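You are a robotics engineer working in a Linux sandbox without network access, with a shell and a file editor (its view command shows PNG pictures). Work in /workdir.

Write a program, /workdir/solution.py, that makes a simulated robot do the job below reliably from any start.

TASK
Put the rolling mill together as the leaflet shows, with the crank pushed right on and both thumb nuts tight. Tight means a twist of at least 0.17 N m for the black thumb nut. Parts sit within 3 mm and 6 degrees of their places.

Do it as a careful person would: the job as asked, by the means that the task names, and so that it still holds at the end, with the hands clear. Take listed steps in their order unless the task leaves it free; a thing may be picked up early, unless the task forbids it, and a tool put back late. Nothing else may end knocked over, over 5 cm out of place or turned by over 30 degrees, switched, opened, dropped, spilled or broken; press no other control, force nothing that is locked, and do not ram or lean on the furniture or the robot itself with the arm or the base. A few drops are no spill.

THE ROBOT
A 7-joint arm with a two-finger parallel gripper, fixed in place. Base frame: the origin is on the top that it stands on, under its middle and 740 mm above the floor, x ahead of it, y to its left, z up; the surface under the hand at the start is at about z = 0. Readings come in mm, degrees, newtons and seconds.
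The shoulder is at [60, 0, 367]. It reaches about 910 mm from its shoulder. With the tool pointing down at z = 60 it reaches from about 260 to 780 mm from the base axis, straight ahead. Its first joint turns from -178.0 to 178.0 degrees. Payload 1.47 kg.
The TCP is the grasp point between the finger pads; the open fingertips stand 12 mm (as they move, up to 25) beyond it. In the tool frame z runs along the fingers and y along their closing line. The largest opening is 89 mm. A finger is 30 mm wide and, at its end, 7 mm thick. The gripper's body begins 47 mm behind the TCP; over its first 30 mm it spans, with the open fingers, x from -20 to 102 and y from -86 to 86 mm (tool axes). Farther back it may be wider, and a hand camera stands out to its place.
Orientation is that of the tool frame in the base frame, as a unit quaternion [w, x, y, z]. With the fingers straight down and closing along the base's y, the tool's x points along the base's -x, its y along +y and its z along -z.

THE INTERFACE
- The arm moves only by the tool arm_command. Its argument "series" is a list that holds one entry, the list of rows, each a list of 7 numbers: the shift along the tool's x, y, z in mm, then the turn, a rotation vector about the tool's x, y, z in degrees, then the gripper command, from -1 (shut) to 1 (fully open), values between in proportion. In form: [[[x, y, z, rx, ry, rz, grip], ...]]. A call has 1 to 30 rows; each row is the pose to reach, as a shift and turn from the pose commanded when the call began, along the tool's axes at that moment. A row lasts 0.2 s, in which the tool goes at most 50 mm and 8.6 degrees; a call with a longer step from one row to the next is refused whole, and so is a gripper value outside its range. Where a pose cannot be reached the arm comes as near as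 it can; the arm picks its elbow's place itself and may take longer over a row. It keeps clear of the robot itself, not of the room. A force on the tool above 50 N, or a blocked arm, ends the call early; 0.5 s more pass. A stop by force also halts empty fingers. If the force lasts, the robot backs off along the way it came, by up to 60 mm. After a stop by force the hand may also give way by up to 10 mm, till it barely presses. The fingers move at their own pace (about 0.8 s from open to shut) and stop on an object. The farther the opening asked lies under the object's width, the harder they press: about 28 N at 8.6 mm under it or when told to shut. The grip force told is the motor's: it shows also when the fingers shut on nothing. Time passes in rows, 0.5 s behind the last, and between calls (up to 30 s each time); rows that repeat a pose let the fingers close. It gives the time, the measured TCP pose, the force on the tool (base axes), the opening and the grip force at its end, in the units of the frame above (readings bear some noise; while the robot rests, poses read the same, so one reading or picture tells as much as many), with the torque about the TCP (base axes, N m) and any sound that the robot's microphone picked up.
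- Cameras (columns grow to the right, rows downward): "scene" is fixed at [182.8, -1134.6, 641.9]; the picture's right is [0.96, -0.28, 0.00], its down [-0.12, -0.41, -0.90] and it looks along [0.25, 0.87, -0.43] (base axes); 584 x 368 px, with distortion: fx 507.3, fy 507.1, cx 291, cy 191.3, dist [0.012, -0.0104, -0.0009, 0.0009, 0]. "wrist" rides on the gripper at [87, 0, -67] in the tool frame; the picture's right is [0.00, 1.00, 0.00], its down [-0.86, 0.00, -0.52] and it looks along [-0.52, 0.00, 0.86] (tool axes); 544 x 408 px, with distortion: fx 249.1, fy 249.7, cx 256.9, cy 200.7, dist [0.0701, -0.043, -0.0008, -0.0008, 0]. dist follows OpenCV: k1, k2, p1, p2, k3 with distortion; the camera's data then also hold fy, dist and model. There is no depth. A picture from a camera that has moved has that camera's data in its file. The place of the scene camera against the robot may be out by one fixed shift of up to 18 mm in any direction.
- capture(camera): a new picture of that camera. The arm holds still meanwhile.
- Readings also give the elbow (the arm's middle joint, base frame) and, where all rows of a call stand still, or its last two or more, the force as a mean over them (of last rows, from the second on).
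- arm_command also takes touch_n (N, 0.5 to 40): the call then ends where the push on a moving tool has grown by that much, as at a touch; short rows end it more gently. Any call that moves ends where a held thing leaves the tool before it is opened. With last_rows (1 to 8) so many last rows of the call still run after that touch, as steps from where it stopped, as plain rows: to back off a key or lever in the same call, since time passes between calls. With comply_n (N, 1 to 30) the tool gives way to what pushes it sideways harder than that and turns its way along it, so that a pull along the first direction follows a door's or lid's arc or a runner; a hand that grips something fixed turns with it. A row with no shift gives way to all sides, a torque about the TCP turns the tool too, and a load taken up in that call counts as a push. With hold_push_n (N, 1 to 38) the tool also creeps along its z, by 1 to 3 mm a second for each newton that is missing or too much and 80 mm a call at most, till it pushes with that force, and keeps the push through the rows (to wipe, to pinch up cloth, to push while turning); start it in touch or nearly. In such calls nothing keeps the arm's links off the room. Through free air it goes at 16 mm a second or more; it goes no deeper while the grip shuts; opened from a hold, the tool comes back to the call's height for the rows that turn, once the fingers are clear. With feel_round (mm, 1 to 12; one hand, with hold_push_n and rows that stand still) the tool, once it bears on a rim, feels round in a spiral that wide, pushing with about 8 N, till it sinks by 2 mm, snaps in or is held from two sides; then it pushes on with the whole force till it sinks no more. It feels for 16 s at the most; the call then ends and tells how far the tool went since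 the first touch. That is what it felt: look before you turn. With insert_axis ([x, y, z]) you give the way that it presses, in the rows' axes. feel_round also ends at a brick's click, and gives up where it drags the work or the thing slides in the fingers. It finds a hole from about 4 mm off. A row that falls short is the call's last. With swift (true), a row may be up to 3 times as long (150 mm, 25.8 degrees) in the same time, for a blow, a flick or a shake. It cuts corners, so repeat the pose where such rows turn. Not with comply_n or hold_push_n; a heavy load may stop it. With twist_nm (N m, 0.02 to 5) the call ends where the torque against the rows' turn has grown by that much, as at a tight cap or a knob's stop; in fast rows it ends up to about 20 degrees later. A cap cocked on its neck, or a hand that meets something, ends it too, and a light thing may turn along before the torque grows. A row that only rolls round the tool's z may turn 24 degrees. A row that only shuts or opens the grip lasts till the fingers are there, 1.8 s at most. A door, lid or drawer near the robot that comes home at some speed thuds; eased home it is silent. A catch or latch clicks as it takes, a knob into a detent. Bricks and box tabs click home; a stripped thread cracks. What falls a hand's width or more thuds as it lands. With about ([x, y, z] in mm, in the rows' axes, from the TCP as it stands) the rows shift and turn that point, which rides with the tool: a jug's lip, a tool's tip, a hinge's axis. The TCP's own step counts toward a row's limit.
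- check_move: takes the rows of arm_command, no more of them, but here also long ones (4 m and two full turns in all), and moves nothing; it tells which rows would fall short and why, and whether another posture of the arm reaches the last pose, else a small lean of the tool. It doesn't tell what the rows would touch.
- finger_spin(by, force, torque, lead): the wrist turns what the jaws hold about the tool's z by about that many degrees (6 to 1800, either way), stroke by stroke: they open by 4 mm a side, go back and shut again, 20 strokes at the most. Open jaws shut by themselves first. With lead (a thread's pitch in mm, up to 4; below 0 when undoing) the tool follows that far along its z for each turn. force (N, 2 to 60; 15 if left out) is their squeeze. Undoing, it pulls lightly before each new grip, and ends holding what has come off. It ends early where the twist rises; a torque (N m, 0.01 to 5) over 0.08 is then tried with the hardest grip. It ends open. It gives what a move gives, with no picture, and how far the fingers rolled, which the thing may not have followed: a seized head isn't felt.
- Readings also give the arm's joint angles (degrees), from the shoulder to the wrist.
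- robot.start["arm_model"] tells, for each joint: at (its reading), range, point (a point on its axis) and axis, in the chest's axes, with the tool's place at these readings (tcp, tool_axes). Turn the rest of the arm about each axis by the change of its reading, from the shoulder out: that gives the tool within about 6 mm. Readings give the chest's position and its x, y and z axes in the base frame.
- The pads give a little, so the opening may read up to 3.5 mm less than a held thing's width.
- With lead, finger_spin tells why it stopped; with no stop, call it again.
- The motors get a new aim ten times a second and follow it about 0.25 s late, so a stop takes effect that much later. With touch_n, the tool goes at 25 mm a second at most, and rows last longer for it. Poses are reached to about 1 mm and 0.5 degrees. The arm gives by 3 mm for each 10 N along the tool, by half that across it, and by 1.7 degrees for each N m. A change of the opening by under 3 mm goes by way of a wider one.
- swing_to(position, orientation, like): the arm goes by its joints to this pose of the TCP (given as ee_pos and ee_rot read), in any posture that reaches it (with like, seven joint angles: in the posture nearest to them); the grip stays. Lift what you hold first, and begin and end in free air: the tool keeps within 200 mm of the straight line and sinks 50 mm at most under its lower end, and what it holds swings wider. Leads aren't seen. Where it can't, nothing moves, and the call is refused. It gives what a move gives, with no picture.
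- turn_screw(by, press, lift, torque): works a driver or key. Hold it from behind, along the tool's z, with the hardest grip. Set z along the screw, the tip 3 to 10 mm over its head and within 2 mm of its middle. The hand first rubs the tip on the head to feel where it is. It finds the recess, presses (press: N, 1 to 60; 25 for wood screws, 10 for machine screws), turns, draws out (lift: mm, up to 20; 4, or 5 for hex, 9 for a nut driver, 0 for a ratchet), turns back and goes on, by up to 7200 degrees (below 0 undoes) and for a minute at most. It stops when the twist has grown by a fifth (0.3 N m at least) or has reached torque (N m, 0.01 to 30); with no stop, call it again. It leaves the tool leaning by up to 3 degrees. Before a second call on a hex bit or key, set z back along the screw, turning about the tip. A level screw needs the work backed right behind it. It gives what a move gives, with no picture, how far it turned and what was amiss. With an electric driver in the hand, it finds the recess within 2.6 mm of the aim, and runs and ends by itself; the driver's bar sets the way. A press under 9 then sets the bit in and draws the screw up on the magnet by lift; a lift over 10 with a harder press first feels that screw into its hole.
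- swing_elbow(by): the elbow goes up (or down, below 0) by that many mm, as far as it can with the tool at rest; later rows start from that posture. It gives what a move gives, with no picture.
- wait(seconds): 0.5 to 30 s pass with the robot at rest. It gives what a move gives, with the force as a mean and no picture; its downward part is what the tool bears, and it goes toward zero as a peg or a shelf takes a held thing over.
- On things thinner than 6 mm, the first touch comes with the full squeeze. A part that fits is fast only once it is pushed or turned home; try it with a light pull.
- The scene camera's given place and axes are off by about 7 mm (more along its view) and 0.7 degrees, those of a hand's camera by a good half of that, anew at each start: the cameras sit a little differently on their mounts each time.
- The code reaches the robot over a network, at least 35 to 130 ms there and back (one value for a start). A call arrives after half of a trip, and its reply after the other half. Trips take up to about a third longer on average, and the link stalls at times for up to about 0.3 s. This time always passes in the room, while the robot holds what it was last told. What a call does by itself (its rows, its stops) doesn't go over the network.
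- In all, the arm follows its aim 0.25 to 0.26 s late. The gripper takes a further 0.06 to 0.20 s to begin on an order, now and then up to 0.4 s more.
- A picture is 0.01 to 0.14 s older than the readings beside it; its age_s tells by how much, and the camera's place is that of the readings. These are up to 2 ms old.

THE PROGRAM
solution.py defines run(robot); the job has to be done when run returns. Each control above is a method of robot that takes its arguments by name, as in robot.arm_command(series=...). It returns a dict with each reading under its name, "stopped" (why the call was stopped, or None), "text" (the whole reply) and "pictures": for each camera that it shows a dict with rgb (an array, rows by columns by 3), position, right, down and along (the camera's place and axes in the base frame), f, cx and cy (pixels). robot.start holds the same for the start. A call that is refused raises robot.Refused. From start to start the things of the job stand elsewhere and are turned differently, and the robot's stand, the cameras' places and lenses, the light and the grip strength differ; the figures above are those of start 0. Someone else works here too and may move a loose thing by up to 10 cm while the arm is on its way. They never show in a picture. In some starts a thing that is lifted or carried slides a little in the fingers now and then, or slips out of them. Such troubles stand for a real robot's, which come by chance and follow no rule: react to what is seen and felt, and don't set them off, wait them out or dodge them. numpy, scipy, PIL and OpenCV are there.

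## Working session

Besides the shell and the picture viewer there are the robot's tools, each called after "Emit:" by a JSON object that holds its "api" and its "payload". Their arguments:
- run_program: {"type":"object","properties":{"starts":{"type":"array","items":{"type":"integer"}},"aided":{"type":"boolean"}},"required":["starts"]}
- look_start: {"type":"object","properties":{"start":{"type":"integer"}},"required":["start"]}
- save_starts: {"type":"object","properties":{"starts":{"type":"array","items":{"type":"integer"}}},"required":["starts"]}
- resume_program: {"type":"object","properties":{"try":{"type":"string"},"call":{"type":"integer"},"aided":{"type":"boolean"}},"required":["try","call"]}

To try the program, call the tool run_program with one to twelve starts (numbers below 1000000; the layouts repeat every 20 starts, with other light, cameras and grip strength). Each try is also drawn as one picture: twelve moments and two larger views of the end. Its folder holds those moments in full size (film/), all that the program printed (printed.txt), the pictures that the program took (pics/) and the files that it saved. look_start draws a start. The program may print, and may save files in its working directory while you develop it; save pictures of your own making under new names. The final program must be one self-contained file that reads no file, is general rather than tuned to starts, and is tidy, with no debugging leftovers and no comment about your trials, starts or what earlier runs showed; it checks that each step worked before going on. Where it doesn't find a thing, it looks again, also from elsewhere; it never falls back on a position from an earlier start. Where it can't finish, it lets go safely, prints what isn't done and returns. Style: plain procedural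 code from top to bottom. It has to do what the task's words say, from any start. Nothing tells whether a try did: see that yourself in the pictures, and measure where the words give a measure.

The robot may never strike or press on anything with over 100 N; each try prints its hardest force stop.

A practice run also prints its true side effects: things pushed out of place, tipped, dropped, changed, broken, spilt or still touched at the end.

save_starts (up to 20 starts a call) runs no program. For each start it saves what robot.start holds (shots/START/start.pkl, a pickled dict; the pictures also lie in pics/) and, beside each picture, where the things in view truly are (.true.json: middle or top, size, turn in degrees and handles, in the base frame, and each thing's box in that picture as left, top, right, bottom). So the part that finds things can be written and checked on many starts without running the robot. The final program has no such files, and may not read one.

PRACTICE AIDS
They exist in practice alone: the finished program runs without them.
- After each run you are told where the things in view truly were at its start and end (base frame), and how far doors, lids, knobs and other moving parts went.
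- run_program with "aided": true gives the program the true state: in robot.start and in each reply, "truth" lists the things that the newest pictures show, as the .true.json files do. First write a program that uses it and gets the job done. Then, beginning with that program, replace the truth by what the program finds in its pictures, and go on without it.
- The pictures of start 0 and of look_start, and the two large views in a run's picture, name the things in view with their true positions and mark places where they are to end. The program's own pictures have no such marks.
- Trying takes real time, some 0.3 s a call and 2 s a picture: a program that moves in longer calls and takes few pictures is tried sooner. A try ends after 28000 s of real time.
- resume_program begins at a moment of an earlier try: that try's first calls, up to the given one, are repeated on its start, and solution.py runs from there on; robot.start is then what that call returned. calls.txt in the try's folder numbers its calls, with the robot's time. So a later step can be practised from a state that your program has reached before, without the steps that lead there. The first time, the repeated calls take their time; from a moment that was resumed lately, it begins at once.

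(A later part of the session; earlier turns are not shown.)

```bash
cd /workdir && cat src/e_arm.py src/f_look.py
```

```text
# --------------------------------------------------------------------- arm

class Trouble(Exception):
    """A step could not be done as planned."""


awkward = []


def balk(tool, why):
    """Give a move up, and mark the tool's pose as one to shun."""
    awkward.append(tool)
    raise Trouble(why)


def shunned(tools):
    """A cost for tool poses like those that have given trouble."""
    costs = np.zeros(tools.shape[:-2])
    for tool in awkward:
        near = np.linalg.norm(tools[..., :3, 3] - tool[:3, 3], axis=-1) < STAND_OFF + 25
        costs += 4 * (near & (np.sum(tools[..., :3, :3] * tool[:3, :3], (-2, -1)) > 2.85))
    return costs


def reading(reply):
    """Keep what a reply tells about the arm."""
    w, x, y, z = reply["ee_rot"]
    tool = shift(*reply["ee_pos"] - now["bias"])
    tool[:3, :3] = Rotation.from_quat([x, y, z, w]).as_matrix()
    now.update(tool=tool, gap=reply["finger_gap"], joints=np.array(reply["joint angles"], float), elbow=reply["elbow"],
               force=np.array(reply.get("mean force", reply["ft_force"]), float), stopped=reply["stopped"])
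    now["thuds"] += "thud" in reply["text"]
    return reply


def arm_poses(joints):
    """For rows of joint angles: the tool's poses, and each joint's point and axis."""
    arm = now["arm"]
    chain = np.tile(now["chest"], (len(joints), 1, 1))
    points, axes = [], []
    for i, (point, axis) in enumerate(zip(np.array(arm["point"]), unit(arm["axis"]))):
        points.append(chain[:, :3, :3] @ point + chain[:, :3, 3])
        axes.append(chain[:, :3, :3] @ axis)
        link = np.tile(np.eye(4), (len(joints), 1, 1))
        link[:, :3, :3] = Rotation.from_rotvec(np.outer(joints[:, i] - arm["at"][i], axis), degrees=True).as_matrix()
        link[:, :3, 3] = point - link[:, :3, :3] @ point
        chain = chain @ link
    tool = shift(*arm["tcp"])
    tool[:3, :3] = np.transpose(arm["tool_axes"])
    return chain @ tool, np.stack(points, 1), np.stack(axes, 1)


def postures(poses, seed=None):
    """Joint angles for tool poses, with the elbow up, and whether each is reached with room to spare."""
    poses = np.asarray(poses)
    low, high = np.transpose(now["arm"]["range"]) + np.array([[8, 5, 110, 40, 60, 25, 7], [-8, -5, -110, -4, -60, -25, -7]])
    if seed is None:
        wrist = poses[:, :3, 3] - 247 * poses[:, :3, 2] - now["shoulder"]
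        bearing = np.degrees(np.arctan2(wrist[:, 1], wrist[:, 0]))
        joints = np.tile([0.0, 15, 0, 110, 0, 55, 0], (len(poses), 1))
        joints[:, 0] = bearing
        facing = np.degrees(np.arctan2(poses[:, 1, 0] + poses[:, 0, 1], poses[:, 0, 0] - poses[:, 1, 1]))
        joints[:, 6] = (bearing - facing + 180) % 360 - 180
    else:
        joints = np.array(np.broadcast_to(seed, (len(poses), 7)))
    for _ in range(24):
        joints = np.clip(joints, low, high)
        tools, points, axes = arm_poses(joints)
        twist = Rotation.from_matrix(poses[:, :3, :3] @ tools[:, :3, :3].transpose(0, 2, 1)).as_rotvec()
        miss = np.c_[poses[:, :3, 3] - tools[:, :3, 3], 250 * twist]
        if np.abs(miss).max() < 0.2:
            break
        rates = np.concatenate([np.cross(axes, tools[:, None, :3, 3] - points), 250 * axes], 2)
        stiffness = np.where((joints <= low) | (joints >= high), 1e3, [1, 1, 8, 1, 1, 1, 1]) * 60.0
        normal = rates @ rates.transpose(0, 2, 1) + stiffness[:, :, None] * np.eye(7)
        step = np.degrees(np.linalg.solve(normal, rates @ miss[:, :, None])[:, :, 0])
        joints = joints + step / np.maximum(1, np.abs(step).max(1, keepdims=True) / 25)
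    return np.clip(joints, low, high), np.abs(miss).max(1) < 1.5


def posture_at(pose):
    return postures([pose])[0][0]


def room(poses, joints, gap, others, held=None, most=25.0):
    """For each tool pose, how far arm, hand and held part stay from the table and other things, up to a limit."""
    poses = np.asarray(poses)
    bodies = [(hand_model(round(gap)), poses)] + ([(MODELS[held["kind"]], poses @ held["grip"])] if held else [])
    least = np.full(len(poses), float(most))
    for model, at in bodies:
        least = np.minimum(least, (at[:, 2, :3] @ model["corners"].T).min(1) + at[:, 2, 3])
        for thing in others:
            least = np.minimum(least, distances(model, at, MODELS[thing["kind"]], thing["pose"], float(most)))
    if joints is None:
        return least
    _, points, axes = arm_poses(joints)
    balls = [(poses[:, :3, 3] - back * poses[:, :3, 2], 48) for back in (200, 247)]
    balls += [(points[:, 4] - back * axes[:, 4], 62) for back in (0, 60, 120, 180, 240, 300)]
    for centres, radius in balls:
        least = np.minimum(least, centres[:, 2] - radius)
        for thing in others:
            if thing["kind"] in ("frame", "easel", "guard", "stand"):
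                least = np.minimum(least, -inside(thing, centres) - radius)
    return least


def between(a, b, pace=46.0, turning=8.0):
    """Poses on the straight way from a to b, a row apart."""
    step = inverse(a) @ b
    n = max(1, int(np.ceil(max(np.linalg.norm(step[:3, 3]) / pace, np.linalg.norm(turn_of(step)) / turning))))
    return [a @ part_of(step, k / n) for k in range(1, n + 1)]


def arrived(reply, aim):
    """Keep track of the arm after a move toward an aim. True if nothing stopped it."""
    reading(reply)
    slipped = now["held"] and abs(now["gap"] - now["held"]["gap"]) > 4
    now["aim"] = now["tool"] if now["stopped"] or slipped or aim is None else aim @ part_of(inverse(aim) @ now["tool"], 0.3)
    if slipped:
        raise Trouble("it slipped in the fingers or out of them")
    return not now["stopped"]


def follow(poses, opening=None, **options):
    """Send the tool through poses, one a row. True if it got to the last one."""
    if opening is not None:
        now["opening"] = opening
    grip = float(np.clip(2 * now["opening"] / FULL_OPENING - 1, -1, 1))
    while poses:
        steps = [inverse(now["aim"]) @ pose for pose in poses[:30]]
        steps = list(itertools.takewhile(lambda step: np.linalg.norm(turn_of(step)) < 150, steps))
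        rows = [[*map(float, step[:3, 3]), *map(float, turn_of(step)), grip] for step in steps]
        aim, poses = poses[len(steps) - 1], poses[len(steps):]
        if not arrived(now["robot"].arm_command(series=[rows], **options), None if "hold_push_n" in options else aim):
            return False
    return True


def through(poses, pace=46.0):
    """Send the tool from one pose straight to the next."""
    return follow([row for a, b in zip([now["aim"], *poses], poses) for row in between(a, b, pace)])


def straight(goal, opening=None, pace=46.0, **options):
    return follow(between(now["aim"], goal, pace), opening, **options)


def azimuth_of(point):
    return np.degrees(np.arctan2(*(point[:2] - now["shoulder"][:2])[::-1]))


def upright_tool(azimuth, radius, height, twist):
    """The tool pointing down; with no twist its camera is on the side away from the robot."""
    return shift(*now["shoulder"][:2], height) @ turn(Z * azimuth) @ shift(radius) @ turn(Z * twist) @ turn(X * 180)


def raised(pose, joints, height):
    """A pose and its posture with the tool lifted to a height, straightened on the way and kept from the ends of its reach."""
    place, along, lift = pose[:3, 3], pose[:3, 2], height - pose[2, 3]
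    if lift < 12:
        return pose, joints
    pose = shift(*place) @ turn(unit(np.cross(along, -Z)) * np.clip(lift / 4 - 10, 0, angle_between(along, -Z))) @ shift(*-place) @ pose
    out = (place - 247 * pose[:3, 2] - now["shoulder"]) * (1, 1, 0)
    move = unit(out) * np.clip(np.clip(np.linalg.norm(out), 290, 620) - np.linalg.norm(out), -lift * 0.8, lift / 2) + lift * Z
    joints = postures([shift(*move) @ pose], joints)[0]
    return arm_poses(joints)[0][0], joints[0]


def joint_way(first, last, pitch=2):
    return np.linspace(first, last, int(np.abs(last - first).max() / pitch) + 2)


def lowest_way(goal, joints, gap):
    """The lowest free way to a pose: where its swing begins and where it ends, each with its posture."""
    start, first, best = now["aim"], now["joints"], None
    need = min(20, room([start, goal], np.array([first, joints]), gap, things, now["held"]).min() - 1.5)
    near = np.linalg.norm((goal - start)[:2, 3]) < 130
    for height in [0] * int(near) + [130] * bool(now["held"]) + [190, 250, 320, 380, 440]:
        up, over = raised(start, first, height), raised(goal, joints, height)
        rise, across, fall = between(start, up[0], 22, 4), joint_way(up[1], over[1]), between(over[0], goal, 22, 4)
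        poses = np.vstack([rise, arm_poses(across)[0], fall])
        way = np.vstack([np.linspace(first, up[1], len(rise)), across, np.linspace(over[1], joints, len(fall))])
        sag = min(start[2, 3], goal[2, 3]) - poses[:, 2, 3].min()
        least = min(room(poses, way, gap, things, now["held"]).min(), 24 - sag / 4)
        if best is None or least > best[0]:
            best = least, up, over
        if least >= need:
            break
    if best[0] < min(need, 4):
        balk(goal, "no free way")
    return best[1:]


def swing(goal, joints):
    """Go to a pose by the joints, in legs so short that each stays near a straight line. True if nothing stopped the arm."""
    for legs in range(int(np.abs(joints - now["joints"]).max() / 150) + 1, 8):
        way = np.linspace(now["joints"], joints, 8 * legs + 1)
        poses = arm_poses(way)[0]
        places = poses[:, :3, 3]
        off = places[:-1] - np.vstack([np.linspace(a, b, 8, endpoint=False) for a, b in zip(places[::8], places[8::8])])
        if np.linalg.norm(off, axis=1).max() < 150 and off[:, 2].min() > -35:
            break
    for pose, posture in zip([*poses[8:-1:8], goal], way[8::8]):
        x, y, z, w = Rotation.from_matrix(pose[:3, :3]).as_quat()
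        was = now["joints"]  #dev
        try:
            reply = now["robot"].swing_to(position=(pose[:3, 3] + now["bias"]).tolist(), orientation=[w, x, y, z], like=posture.tolist())
            there = arrived(reply, pose)
        except now["robot"].Refused:
            log("  REFUSED", now["joints"].round(), posture.round(), sys.exc_info()[1])  #dev
            there = through([*arm_poses(joint_way(now["joints"], posture, 3))[0][1:-1], pose])
        finally:  #dev
            if np.abs(now["joints"] - posture).max() > 10: log("  SWUNG", was.round(), posture.round(), now["joints"].round(), now["stopped"])  #dev
        if not there:
            return False
    return True


def travel(goal, joints, opening=None):
    """Take the tool to a pose and the arm to a posture: straight up, across by the joints, and straight down."""
    opening = now["opening"] if opening is None else opening
    for _ in range(3):
        up, over = lowest_way(goal, joints, now["gap"] if now["held"] else opening)
        if (up[0] is not now["aim"] or opening != now["opening"]) and not straight(up[0], opening):
            balk(goal, f"stopped on the way: {now['stopped']}")
        if np.abs(up[1] - now["joints"]).max() < 10:
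            break
    if not swing(*over) or over[0] is not goal and not straight(goal):
        balk(goal, f"stopped on the way: {now['stopped']}")
    if differ(now["tool"], goal)[0] > 6:
        log("SHORT", np.round(differ(now["tool"], goal), 1), now["joints"].round(), joints.round())  #dev
        now["aim"] = now["tool"]
        balk(goal, "the arm falls short")
    if np.abs(now["joints"] - joints).max() > 15: log("  DRIFT", joints.round(), now["joints"].round())  #dev


def begin(robot):
    """Note the arm's build and where it stands."""
    chest = shift(*robot.start["chest position"])
    chest[:3, :3] = np.transpose(robot.start["chest axes"])
    arm = robot.start["arm_model"]
    now.update(robot=robot, arm=arm, chest=chest, shoulder=carry(chest, arm["point"][0]), opening=FULL_OPENING, held=None, retreat=[], thuds=0)
    reading(robot.start)
    now["aim"] = now["tool"]


# ----------------------------------------------------------------- looking

def snap():
    """A new picture. The camera's place also shows the steady offset of the tool's readings."""
    picture = make_picture(now["robot"].capture(camera="wrist")["pictures"]["wrist"], now["gap"])
    tool = picture["told"] @ inverse(LENS_ON_TOOL)
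    now["bias"] = now["bias"] + 0.15 * (now["tool"] - tool)[:3, 3]
    now["tool"] = tool
    return picture


ARCS = [(370, -90, range(-72, 79, 25)), (600, 0, range(70, -71, -20))]


def sweep(radius, twist, azimuths):
    """Pictures of the table from an arc that passes above the leaflet."""
    pictures = []
    for azimuth in azimuths:
        pose = upright_tool(azimuth, radius, 322, twist)
        travel(pose, posture_at(pose))
        pictures.append(snap())
    return pictures


def look_at(target, distance, earlier=(), apart=70):
    """Take a picture of a place from near by, from another side than the earlier pictures."""
    outward, screens = azimuth_of(target), [t for t in things if np.linalg.norm(centre_of(t) - target) > 12]
    around = target + 14 * np.vstack([np.eye(3), -np.eye(3)[:2]])
    poses, costs = [], []
    for bearing, slant, far in itertools.product(range(-150, 151, 30), (31.1, 47, -28), (1, 1.35)):
        lens = shift(*target) @ turn(Z * (outward + bearing)) @ turn(Y * (180 + slant)) @ turn(Z * -90) @ shift(z=-distance * far)
        sides = [angle_between((eye_of(p) - target)[:2], (lens[:3, 3] - target)[:2]) for p in earlier]
        poses.append(lens @ inverse(LENS_ON_TOOL))
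        costs.append(differ(poses[-1], now["aim"])[1] / 40 + 6 * (far - 1) + {31.1: 0, 47: 1.5, -28: 2}[slant]
                     + max(0, apart - min(sides, default=apart)) / 8 + 2 * screened(around, lens[:3, 3], screens).sum())
    joints, reached = postures(poses)
    reached &= np.abs(joints[:, 0]) < 92
    costs = np.array(costs) + np.abs(joints[:, 6] - now["joints"][6]) / 100 + shunned(np.array(poses)) + np.maximum(joints[:, 3] - 150, 0) / 5
    gap = now["gap"] if now["held"] else FULL_OPENING
    for k in np.flatnonzero(reached)[np.argsort(costs[reached])]:
        if room(poses[k][None], joints[k][None], gap, things, now["held"])[0] > 18:
            travel(poses[k], joints[k], None if now["held"] else gap)
            return snap()
    raise Trouble("no free view")


def views_of(place, count, distance, apart):
    """Pictures of a place from several sides."""
    views = []
    for _ in range(count):
        views.append(look_at(place, distance, views, apart))
    return views
```

Emit:
{"api": "run_program", "payload": {"starts": [40,41,42,44,46,47]}}

```text
start 40: the program ran to its end; ended at 1084 s after 510 calls; force stops 0; side effects: none; picture: runs/026_start40/film.png
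truly, at the start (base frame, mm): rolling mill frame middle [527.0, 38.0, 74.0], turned 48.0 degrees; bronze bearing block middle [308.0, -263.0, 24.0], turned -111.0 degrees; bronze bearing block middle [267.0, -351.0, 16.0], turned -9.0 degrees; bronze bearing block middle [424.0, 161.0, 16.0], turned -18.0 degrees; bronze bearing block middle [425.0, -71.0, 24.0], turned -41.0 degrees; long shaft roller middle [243.0, -50.0, 28.0], turned 46.0 degrees; steel pressure block middle [381.0, -180.0, 14.0], turned -39.0 degrees; grooved roller middle [280.0, -105.0, 28.0], turned 46.0 degrees; steel pressure block middle [336.0, 26.0, 14.0], turned 155.0 degrees; yellow gear guard middle [412.0, 77.0, 9.0], turned -15.0 degrees; mill top plate middle [525.0, 234.0, 26.0], turned 135.0 degrees; brass adjusting gear middle [646.0, 136.0, 21.0], turned 45.0 degrees; brass adjusting gear middle [706.0, 196.0, 21.0], turned 45.0 degrees; red adjusting handle middle [763.0, 405.0, 12.0], turned 142.0 degrees; rolling mill crank middle [768.0, 258.0, 37.0], turned 21.0 degrees; black thumb nut middle [638.0, -5.0, 8.0], turned -97.0 degrees
truly, at the end (base frame, mm): rolling mill frame middle [527.0, 38.0, 74.0], turned 48.0 degrees; steel pressure block middle [510.0, 20.0, 118.0], turned 48.0 degrees; yellow gear guard middle [495.0, 3.0, 66.0], turned 48.0 degrees; mill top plate middle [537.0, 50.0, 138.0], turned -132.0 degrees; brass adjusting gear middle [511.0, 21.0, 141.0], turned 19.0 degrees; brass adjusting gear middle [564.0, 80.0, 141.0], turned -26.0 degrees; red adjusting handle middle [763.0, 405.0, 12.0], turned 142.0 degrees; rolling mill crank middle [767.0, 258.0, 37.0], turned 21.0 degrees; black thumb nut middle [540.0, -7.0, 143.0], turned -72.0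 degrees; black thumb nut middle [533.0, 106.0, 143.0], turned 99.0 degrees; roller board middle [308.0, -124.0, 15.0], turned 46.0 degrees
Not done: handle, crank (the handle couldn't be fitted)

start 41: the program ran to its end; ended at 712 s after 384 calls; force stops 0; side effects: none; picture: runs/026_start41/film.png
truly, at the start (base frame, mm): rolling mill frame middle [414.0, 136.0, 74.0], turned -42.0 degrees; bronze bearing block middle [498.0, 1.0, 16.0], turned 22.0 degrees; bronze bearing block middle [335.0, -276.0, 19.0], turned 134.0 degrees; bronze bearing block middle [533.0, 164.0, 16.0], turned -22.0 degrees; bronze bearing block middle [472.0, 267.0, 16.0], turned 40.0 degrees; long shaft roller middle [254.0, 5.0, 28.0], turned 45.0 degrees; steel pressure block middle [652.0, 46.0, 6.0], turned 56.0 degrees; grooved roller middle [290.0, -51.0, 28.0], turned 45.0 degrees; steel pressure block middle [610.0, 138.0, 6.0], turned -179.0 degrees; yellow gear guard middle [369.0, -156.0, 62.0], turned -42.0 degrees; mill top plate middle [583.0, 289.0, 28.0], turned 119.0 degrees; brass adjusting gear middle [666.0, 226.0, 21.0], turned 44.0 degrees; brass adjusting gear middle [727.0, 286.0, 21.0], turned 44.0 degrees; red adjusting handle middle [782.0, 144.0, 26.0], turned -161.0 degrees; rolling mill crank middle [704.0, 475.0, 37.0], turned 168.0 degrees; black thumb nut middle [740.0, 203.0, 16.0], turned 73.0 degrees
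truly, at the end (base frame, mm): rolling mill frame middle [414.0, 136.0, 74.0], turned -42.0 degrees; bronze bearing block middle [395.0, 152.0, 66.0], turned 138.0 degrees; bronze bearing block middle [456.0, 99.0, 97.0], turned 138.0 degrees; bronze bearing block middle [396.0, 153.0, 97.0], turned -42.0 degrees; bronze bearing block middle [455.0, 99.0, 66.0], turned 138.0 degrees; long shaft roller middle [430.0, 120.0, 66.0], turned -42.0 degrees; steel pressure block middle [455.0, 98.0, 118.0], turned 138.0 degrees; grooved roller middle [422.0, 129.0, 97.0], turned -42.0 degrees; steel pressure block middle [396.0, 153.0, 118.0], turned 138.0 degrees; yellow gear guard middle [379.0, 168.0, 66.0], turned -42.0 degrees; mill top plate middle [426.0, 126.0, 138.0], turned -42.0 degrees; brass adjusting gear middle [666.0, 226.0, 21.0], turned 44.0 degrees; brass adjusting gear middle [727.0, 286.0, 21.0], turned 44.0 degrees; red adjusting handle middle [782.0, 144.0, 26.0], turned -161.0 degrees; rolling mill crank middle [704.0, 475.0, 37.0], turned 168.0 degrees; black thumb nut middle [482.0, 129.0, 143.0], turned 77.0 degrees
Not done: nut, gear, gear, handle, crank (the nut couldn't be fitted)

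start 42: the program ran to its end; ended at 1019 s after 464 calls; force stops 0; side effects: none; picture: runs/026_start42/film.png
truly, at the start (base frame, mm): rolling mill frame middle [525.0, 56.0, 74.0], turned 48.0 degrees; bronze bearing block middle [586.0, -72.0, 16.0], turned -81.0 degrees; bronze bearing block middle [312.0, -230.0, 24.0], turned -97.0 degrees; bronze bearing block middle [398.0, -286.0, 24.0], turned -84.0 degrees; bronze bearing block middle [680.0, 73.0, 16.0], turned 156.0 degrees; long shaft roller middle [325.0, -66.0, 28.0], turned 45.0 degrees; steel pressure block middle [675.0, -7.0, 6.0], turned -172.0 degrees; grooved roller middle [361.0, -122.0, 28.0], turned 45.0 degrees; steel pressure block middle [220.0, -275.0, 6.0], turned 14.0 degrees; yellow gear guard middle [447.0, 125.0, 54.0], turned 129.0 degrees; mill top plate middle [639.0, 204.0, 28.0], turned -45.0 degrees; brass adjusting gear middle [729.0, 153.0, 21.0], turned 45.0 degrees; brass adjusting gear middle [790.0, 212.0, 21.0], turned 45.0 degrees; red adjusting handle middle [658.0, 365.0, 26.0], turned 129.0 degrees; rolling mill crank middle [844.0, 239.0, 37.0], turned 118.0 degrees; black thumb nut middle [764.0, 71.0, 16.0], turned -162.0 degrees
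truly, at the end (base frame, mm): rolling mill frame middle [524.0, 55.0, 74.0], turned 48.0 degrees; long shaft roller middle [539.0, 73.0, 66.0], turned 49.0 degrees; steel pressure block middle [508.0, 37.0, 118.0], turned 49.0 degrees; yellow gear guard middle [493.0, 20.0, 66.0], turned 49.0 degrees; mill top plate middle [534.0, 67.0, 138.0], turned 48.0 degrees; brass adjusting gear middle [508.0, 37.0, 141.0], turned 19.0 degrees; brass adjusting gear middle [561.0, 97.0, 141.0], turned -56.0 degrees; red adjusting handle middle [535.0, 68.0, 162.0], turned -131.0 degrees; rolling mill crank middle [584.0, 124.0, 47.0], turned 49.0 degrees; black thumb nut middle [531.0, 123.0, 143.0], turned 175.0 degrees; black thumb nut middle [538.0, 10.0, 143.0], turned 141.0 degrees; rolling mill leaflet middle [356.0, 247.0, 133.0], turned 44.0 degrees; roller board middle [389.0, -142.0, 15.0], turned 45.0 degrees

start 44: the program ran to its end; ended at 869 s after 375 calls; force stops 0; side effects: none; picture: runs/026_start44/film.png
truly, at the start (base frame, mm): rolling mill frame middle [586.0, 13.0, 74.0], turned -27.0 degrees; bronze bearing block middle [381.0, 70.0, 16.0], turned 77.0 degrees; bronze bearing block middle [234.0, -250.0, 24.0], turned -174.0 degrees; bronze bearing block middle [284.0, -181.0, 24.0], turned -9.0 degrees; bronze bearing block middle [431.0, 115.0, 16.0], turned 99.0 degrees; long shaft roller middle [242.0, -61.0, 28.0], turned 43.0 degrees; steel pressure block middle [551.0, -121.0, 6.0], turned 146.0 degrees; grooved roller middle [276.0, -118.0, 28.0], turned 43.0 degrees; steel pressure block middle [412.0, -202.0, 14.0], turned 93.0 degrees; yellow gear guard middle [361.0, -352.0, 54.0], turned 155.0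 degrees; mill top plate middle [599.0, 239.0, 28.0], turned 45.0 degrees; brass adjusting gear middle [661.0, 145.0, 21.0], turned 45.0 degrees; brass adjusting gear middle [721.0, 205.0, 21.0], turned 45.0 degrees; red adjusting handle middle [483.0, 165.0, 12.0], turned 154.0 degrees; rolling mill crank middle [646.0, 357.0, 37.0], turned 108.0 degrees; black thumb nut middle [766.0, 74.0, 8.0], turned 119.0 degrees
truly, at the end (base frame, mm): rolling mill frame middle [586.0, 13.0, 74.0], turned -27.0 degrees; bronze bearing block middle [565.0, 25.0, 97.0], turned 153.0 degrees; bronze bearing block middle [635.0, -12.0, 97.0], turned -27.0 degrees; bronze bearing block middle [564.0, 25.0, 66.0], turned 153.0 degrees; bronze bearing block middle [635.0, -11.0, 66.0], turned 153.0 degrees; long shaft roller middle [607.0, 3.0, 66.0], turned -28.0 degrees; steel pressure block middle [564.0, 25.0, 118.0], turned -27.0 degrees; grooved roller middle [596.0, 10.0, 97.0], turned -28.0 degrees; steel pressure block middle [635.0, -12.0, 118.0], turned 153.0 degrees; yellow gear guard middle [543.0, 35.0, 66.0], turned -27.0 degrees; mill top plate middle [601.0, 7.0, 138.0], turned -27.0 degrees; brass adjusting gear middle [566.0, 25.0, 141.0], turned -42.0 degrees; brass adjusting gear middle [637.0, -11.0, 141.0], turned 123.0 degrees; red adjusting handle middle [601.0, 8.0, 162.0], turned -25.0 degrees; rolling mill crank middle [667.0, -29.0, 47.0], turned -28.0 degrees; black thumb nut middle [546.0, -11.0, 143.0], turned 140.0 degrees

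start 46: the program ran to its end; ended at 910 s after 381 calls; force stops 0; side effects: none; picture: runs/026_start46/film.png
truly, at the start (base frame, mm): rolling mill frame middle [449.0, 122.0, 74.0], turned 50.0 degrees; bronze bearing block middle [484.0, -151.0, 16.0], turned -80.0 degrees; bronze bearing block middle [517.0, -36.0, 16.0], turned 116.0 degrees; bronze bearing block middle [612.0, 24.0, 16.0], turned -41.0 degrees; bronze bearing block middle [424.0, -206.0, 16.0], turned 22.0 degrees; long shaft roller middle [254.0, 5.0, 28.0], turned 45.0 degrees; steel pressure block middle [339.0, 69.0, 14.0], turned -59.0 degrees; grooved roller middle [290.0, -51.0, 28.0], turned 45.0 degrees; steel pressure block middle [488.0, 6.0, 6.0], turned 112.0 degrees; yellow gear guard middle [376.0, -262.0, 54.0], turned 150.0 degrees; mill top plate middle [630.0, 320.0, 28.0], turned 40.0 degrees; brass adjusting gear middle [683.0, 220.0, 21.0], turned 40.0 degrees; brass adjusting gear middle [748.0, 275.0, 21.0], turned 40.0 degrees; red adjusting handle middle [771.0, 126.0, 26.0], turned 151.0 degrees; rolling mill crank middle [721.0, 416.0, 37.0], turned -43.0 degrees; black thumb nut middle [574.0, 153.0, 8.0], turned 104.0 degrees
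truly, at the end (base frame, mm): rolling mill frame middle [449.0, 122.0, 74.0], turned 50.0 degrees; long shaft roller middle [464.0, 139.0, 66.0], turned 50.0 degrees; steel pressure block middle [433.0, 102.0, 118.0], turned -130.0 degrees; yellow gear guard middle [418.0, 86.0, 66.0], turned 50.0 degrees; mill top plate middle [459.0, 134.0, 138.0], turned 50.0 degrees; brass adjusting gear middle [434.0, 104.0, 141.0], turned 5.0 degrees; brass adjusting gear middle [485.0, 165.0, 141.0], turned 5.0 degrees; red adjusting handle middle [459.0, 134.0, 162.0], turned -130.0 degrees; rolling mill crank middle [509.0, 191.0, 47.0], turned 50.0 degrees; black thumb nut middle [463.0, 77.0, 143.0], turned 37.0 degrees; black thumb nut middle [454.0, 190.0, 143.0], turned 179.0 degrees; rolling mill leaflet middle [290.0, 292.0, 133.0], turned 45.0 degrees; roller board middle [318.0, -71.0, 15.0], turned 45.0 degrees

start 47: the program ran to its end; ended at 860 s after 358 calls; force stops 0; side effects: none; picture: runs/026_start47/film.png
truly, at the start (base frame, mm): rolling mill frame middle [566.0, -20.0, 74.0], turned 121.0 degrees; bronze bearing block middle [493.0, -280.0, 24.0], turned -44.0 degrees; bronze bearing block middle [421.0, -430.0, 16.0], turned 81.0 degrees; bronze bearing block middle [356.0, -454.0, 16.0], turned -36.0 degrees; bronze bearing block middle [423.0, -79.0, 24.0], turned 45.0 degrees; long shaft roller middle [320.0, -113.0, 28.0], turned 45.0 degrees; steel pressure block middle [713.0, -86.0, 6.0], turned 84.0 degrees; grooved roller middle [356.0, -168.0, 28.0], turned 45.0 degrees; steel pressure block middle [457.0, -244.0, 14.0], turned -54.0 degrees; yellow gear guard middle [252.0, -313.0, 54.0], turned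 179.0 degrees; mill top plate middle [667.0, 141.0, 28.0], turned -103.0 degrees; brass adjusting gear middle [751.0, 71.0, 21.0], turned 44.0 degrees; brass adjusting gear middle [812.0, 130.0, 21.0], turned 44.0 degrees; red adjusting handle middle [784.0, 312.0, 34.0], turned -86.0 degrees; rolling mill crank middle [854.0, 223.0, 37.0], turned -90.0 degrees; black thumb nut middle [670.0, -131.0, 8.0], turned 4.0 degrees
truly, at the end (base frame, mm): rolling mill frame middle [566.0, -20.0, 74.0], turned 121.0 degrees; bronze bearing block middle [539.0, 27.0, 66.0], turned -60.0 degrees; bronze bearing block middle [539.0, 27.0, 97.0], turned 121.0 degrees; bronze bearing block middle [579.0, -42.0, 66.0], turned 121.0 degrees; long shaft roller middle [555.0, -2.0, 66.0], turned 120.0 degrees; grooved roller middle [562.0, -13.0, 97.0], turned 121.0 degrees; steel pressure block middle [580.0, -42.0, 118.0], turned -59.0 degrees; yellow gear guard middle [591.0, -61.0, 66.0], turned 121.0 degrees; mill top plate middle [559.0, -7.0, 138.0], turned 121.0 degrees; brass adjusting gear middle [580.0, -41.0, 141.0], turned 31.0 degrees; brass adjusting gear middle [539.0, 27.0, 141.0], turned 17.0 degrees; red adjusting handle middle [559.0, -7.0, 162.0], turned -59.0 degrees; rolling mill crank middle [520.0, 58.0, 47.0], turned 120.0 degrees; black thumb nut middle [504.0, 7.0, 143.0], turned -26.0 degrees; black thumb nut middle [613.0, -21.0, 143.0], turned -23.0 degrees; rolling mill leaflet middle [442.0, 253.0, 133.0], turned 36.0 degrees
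```

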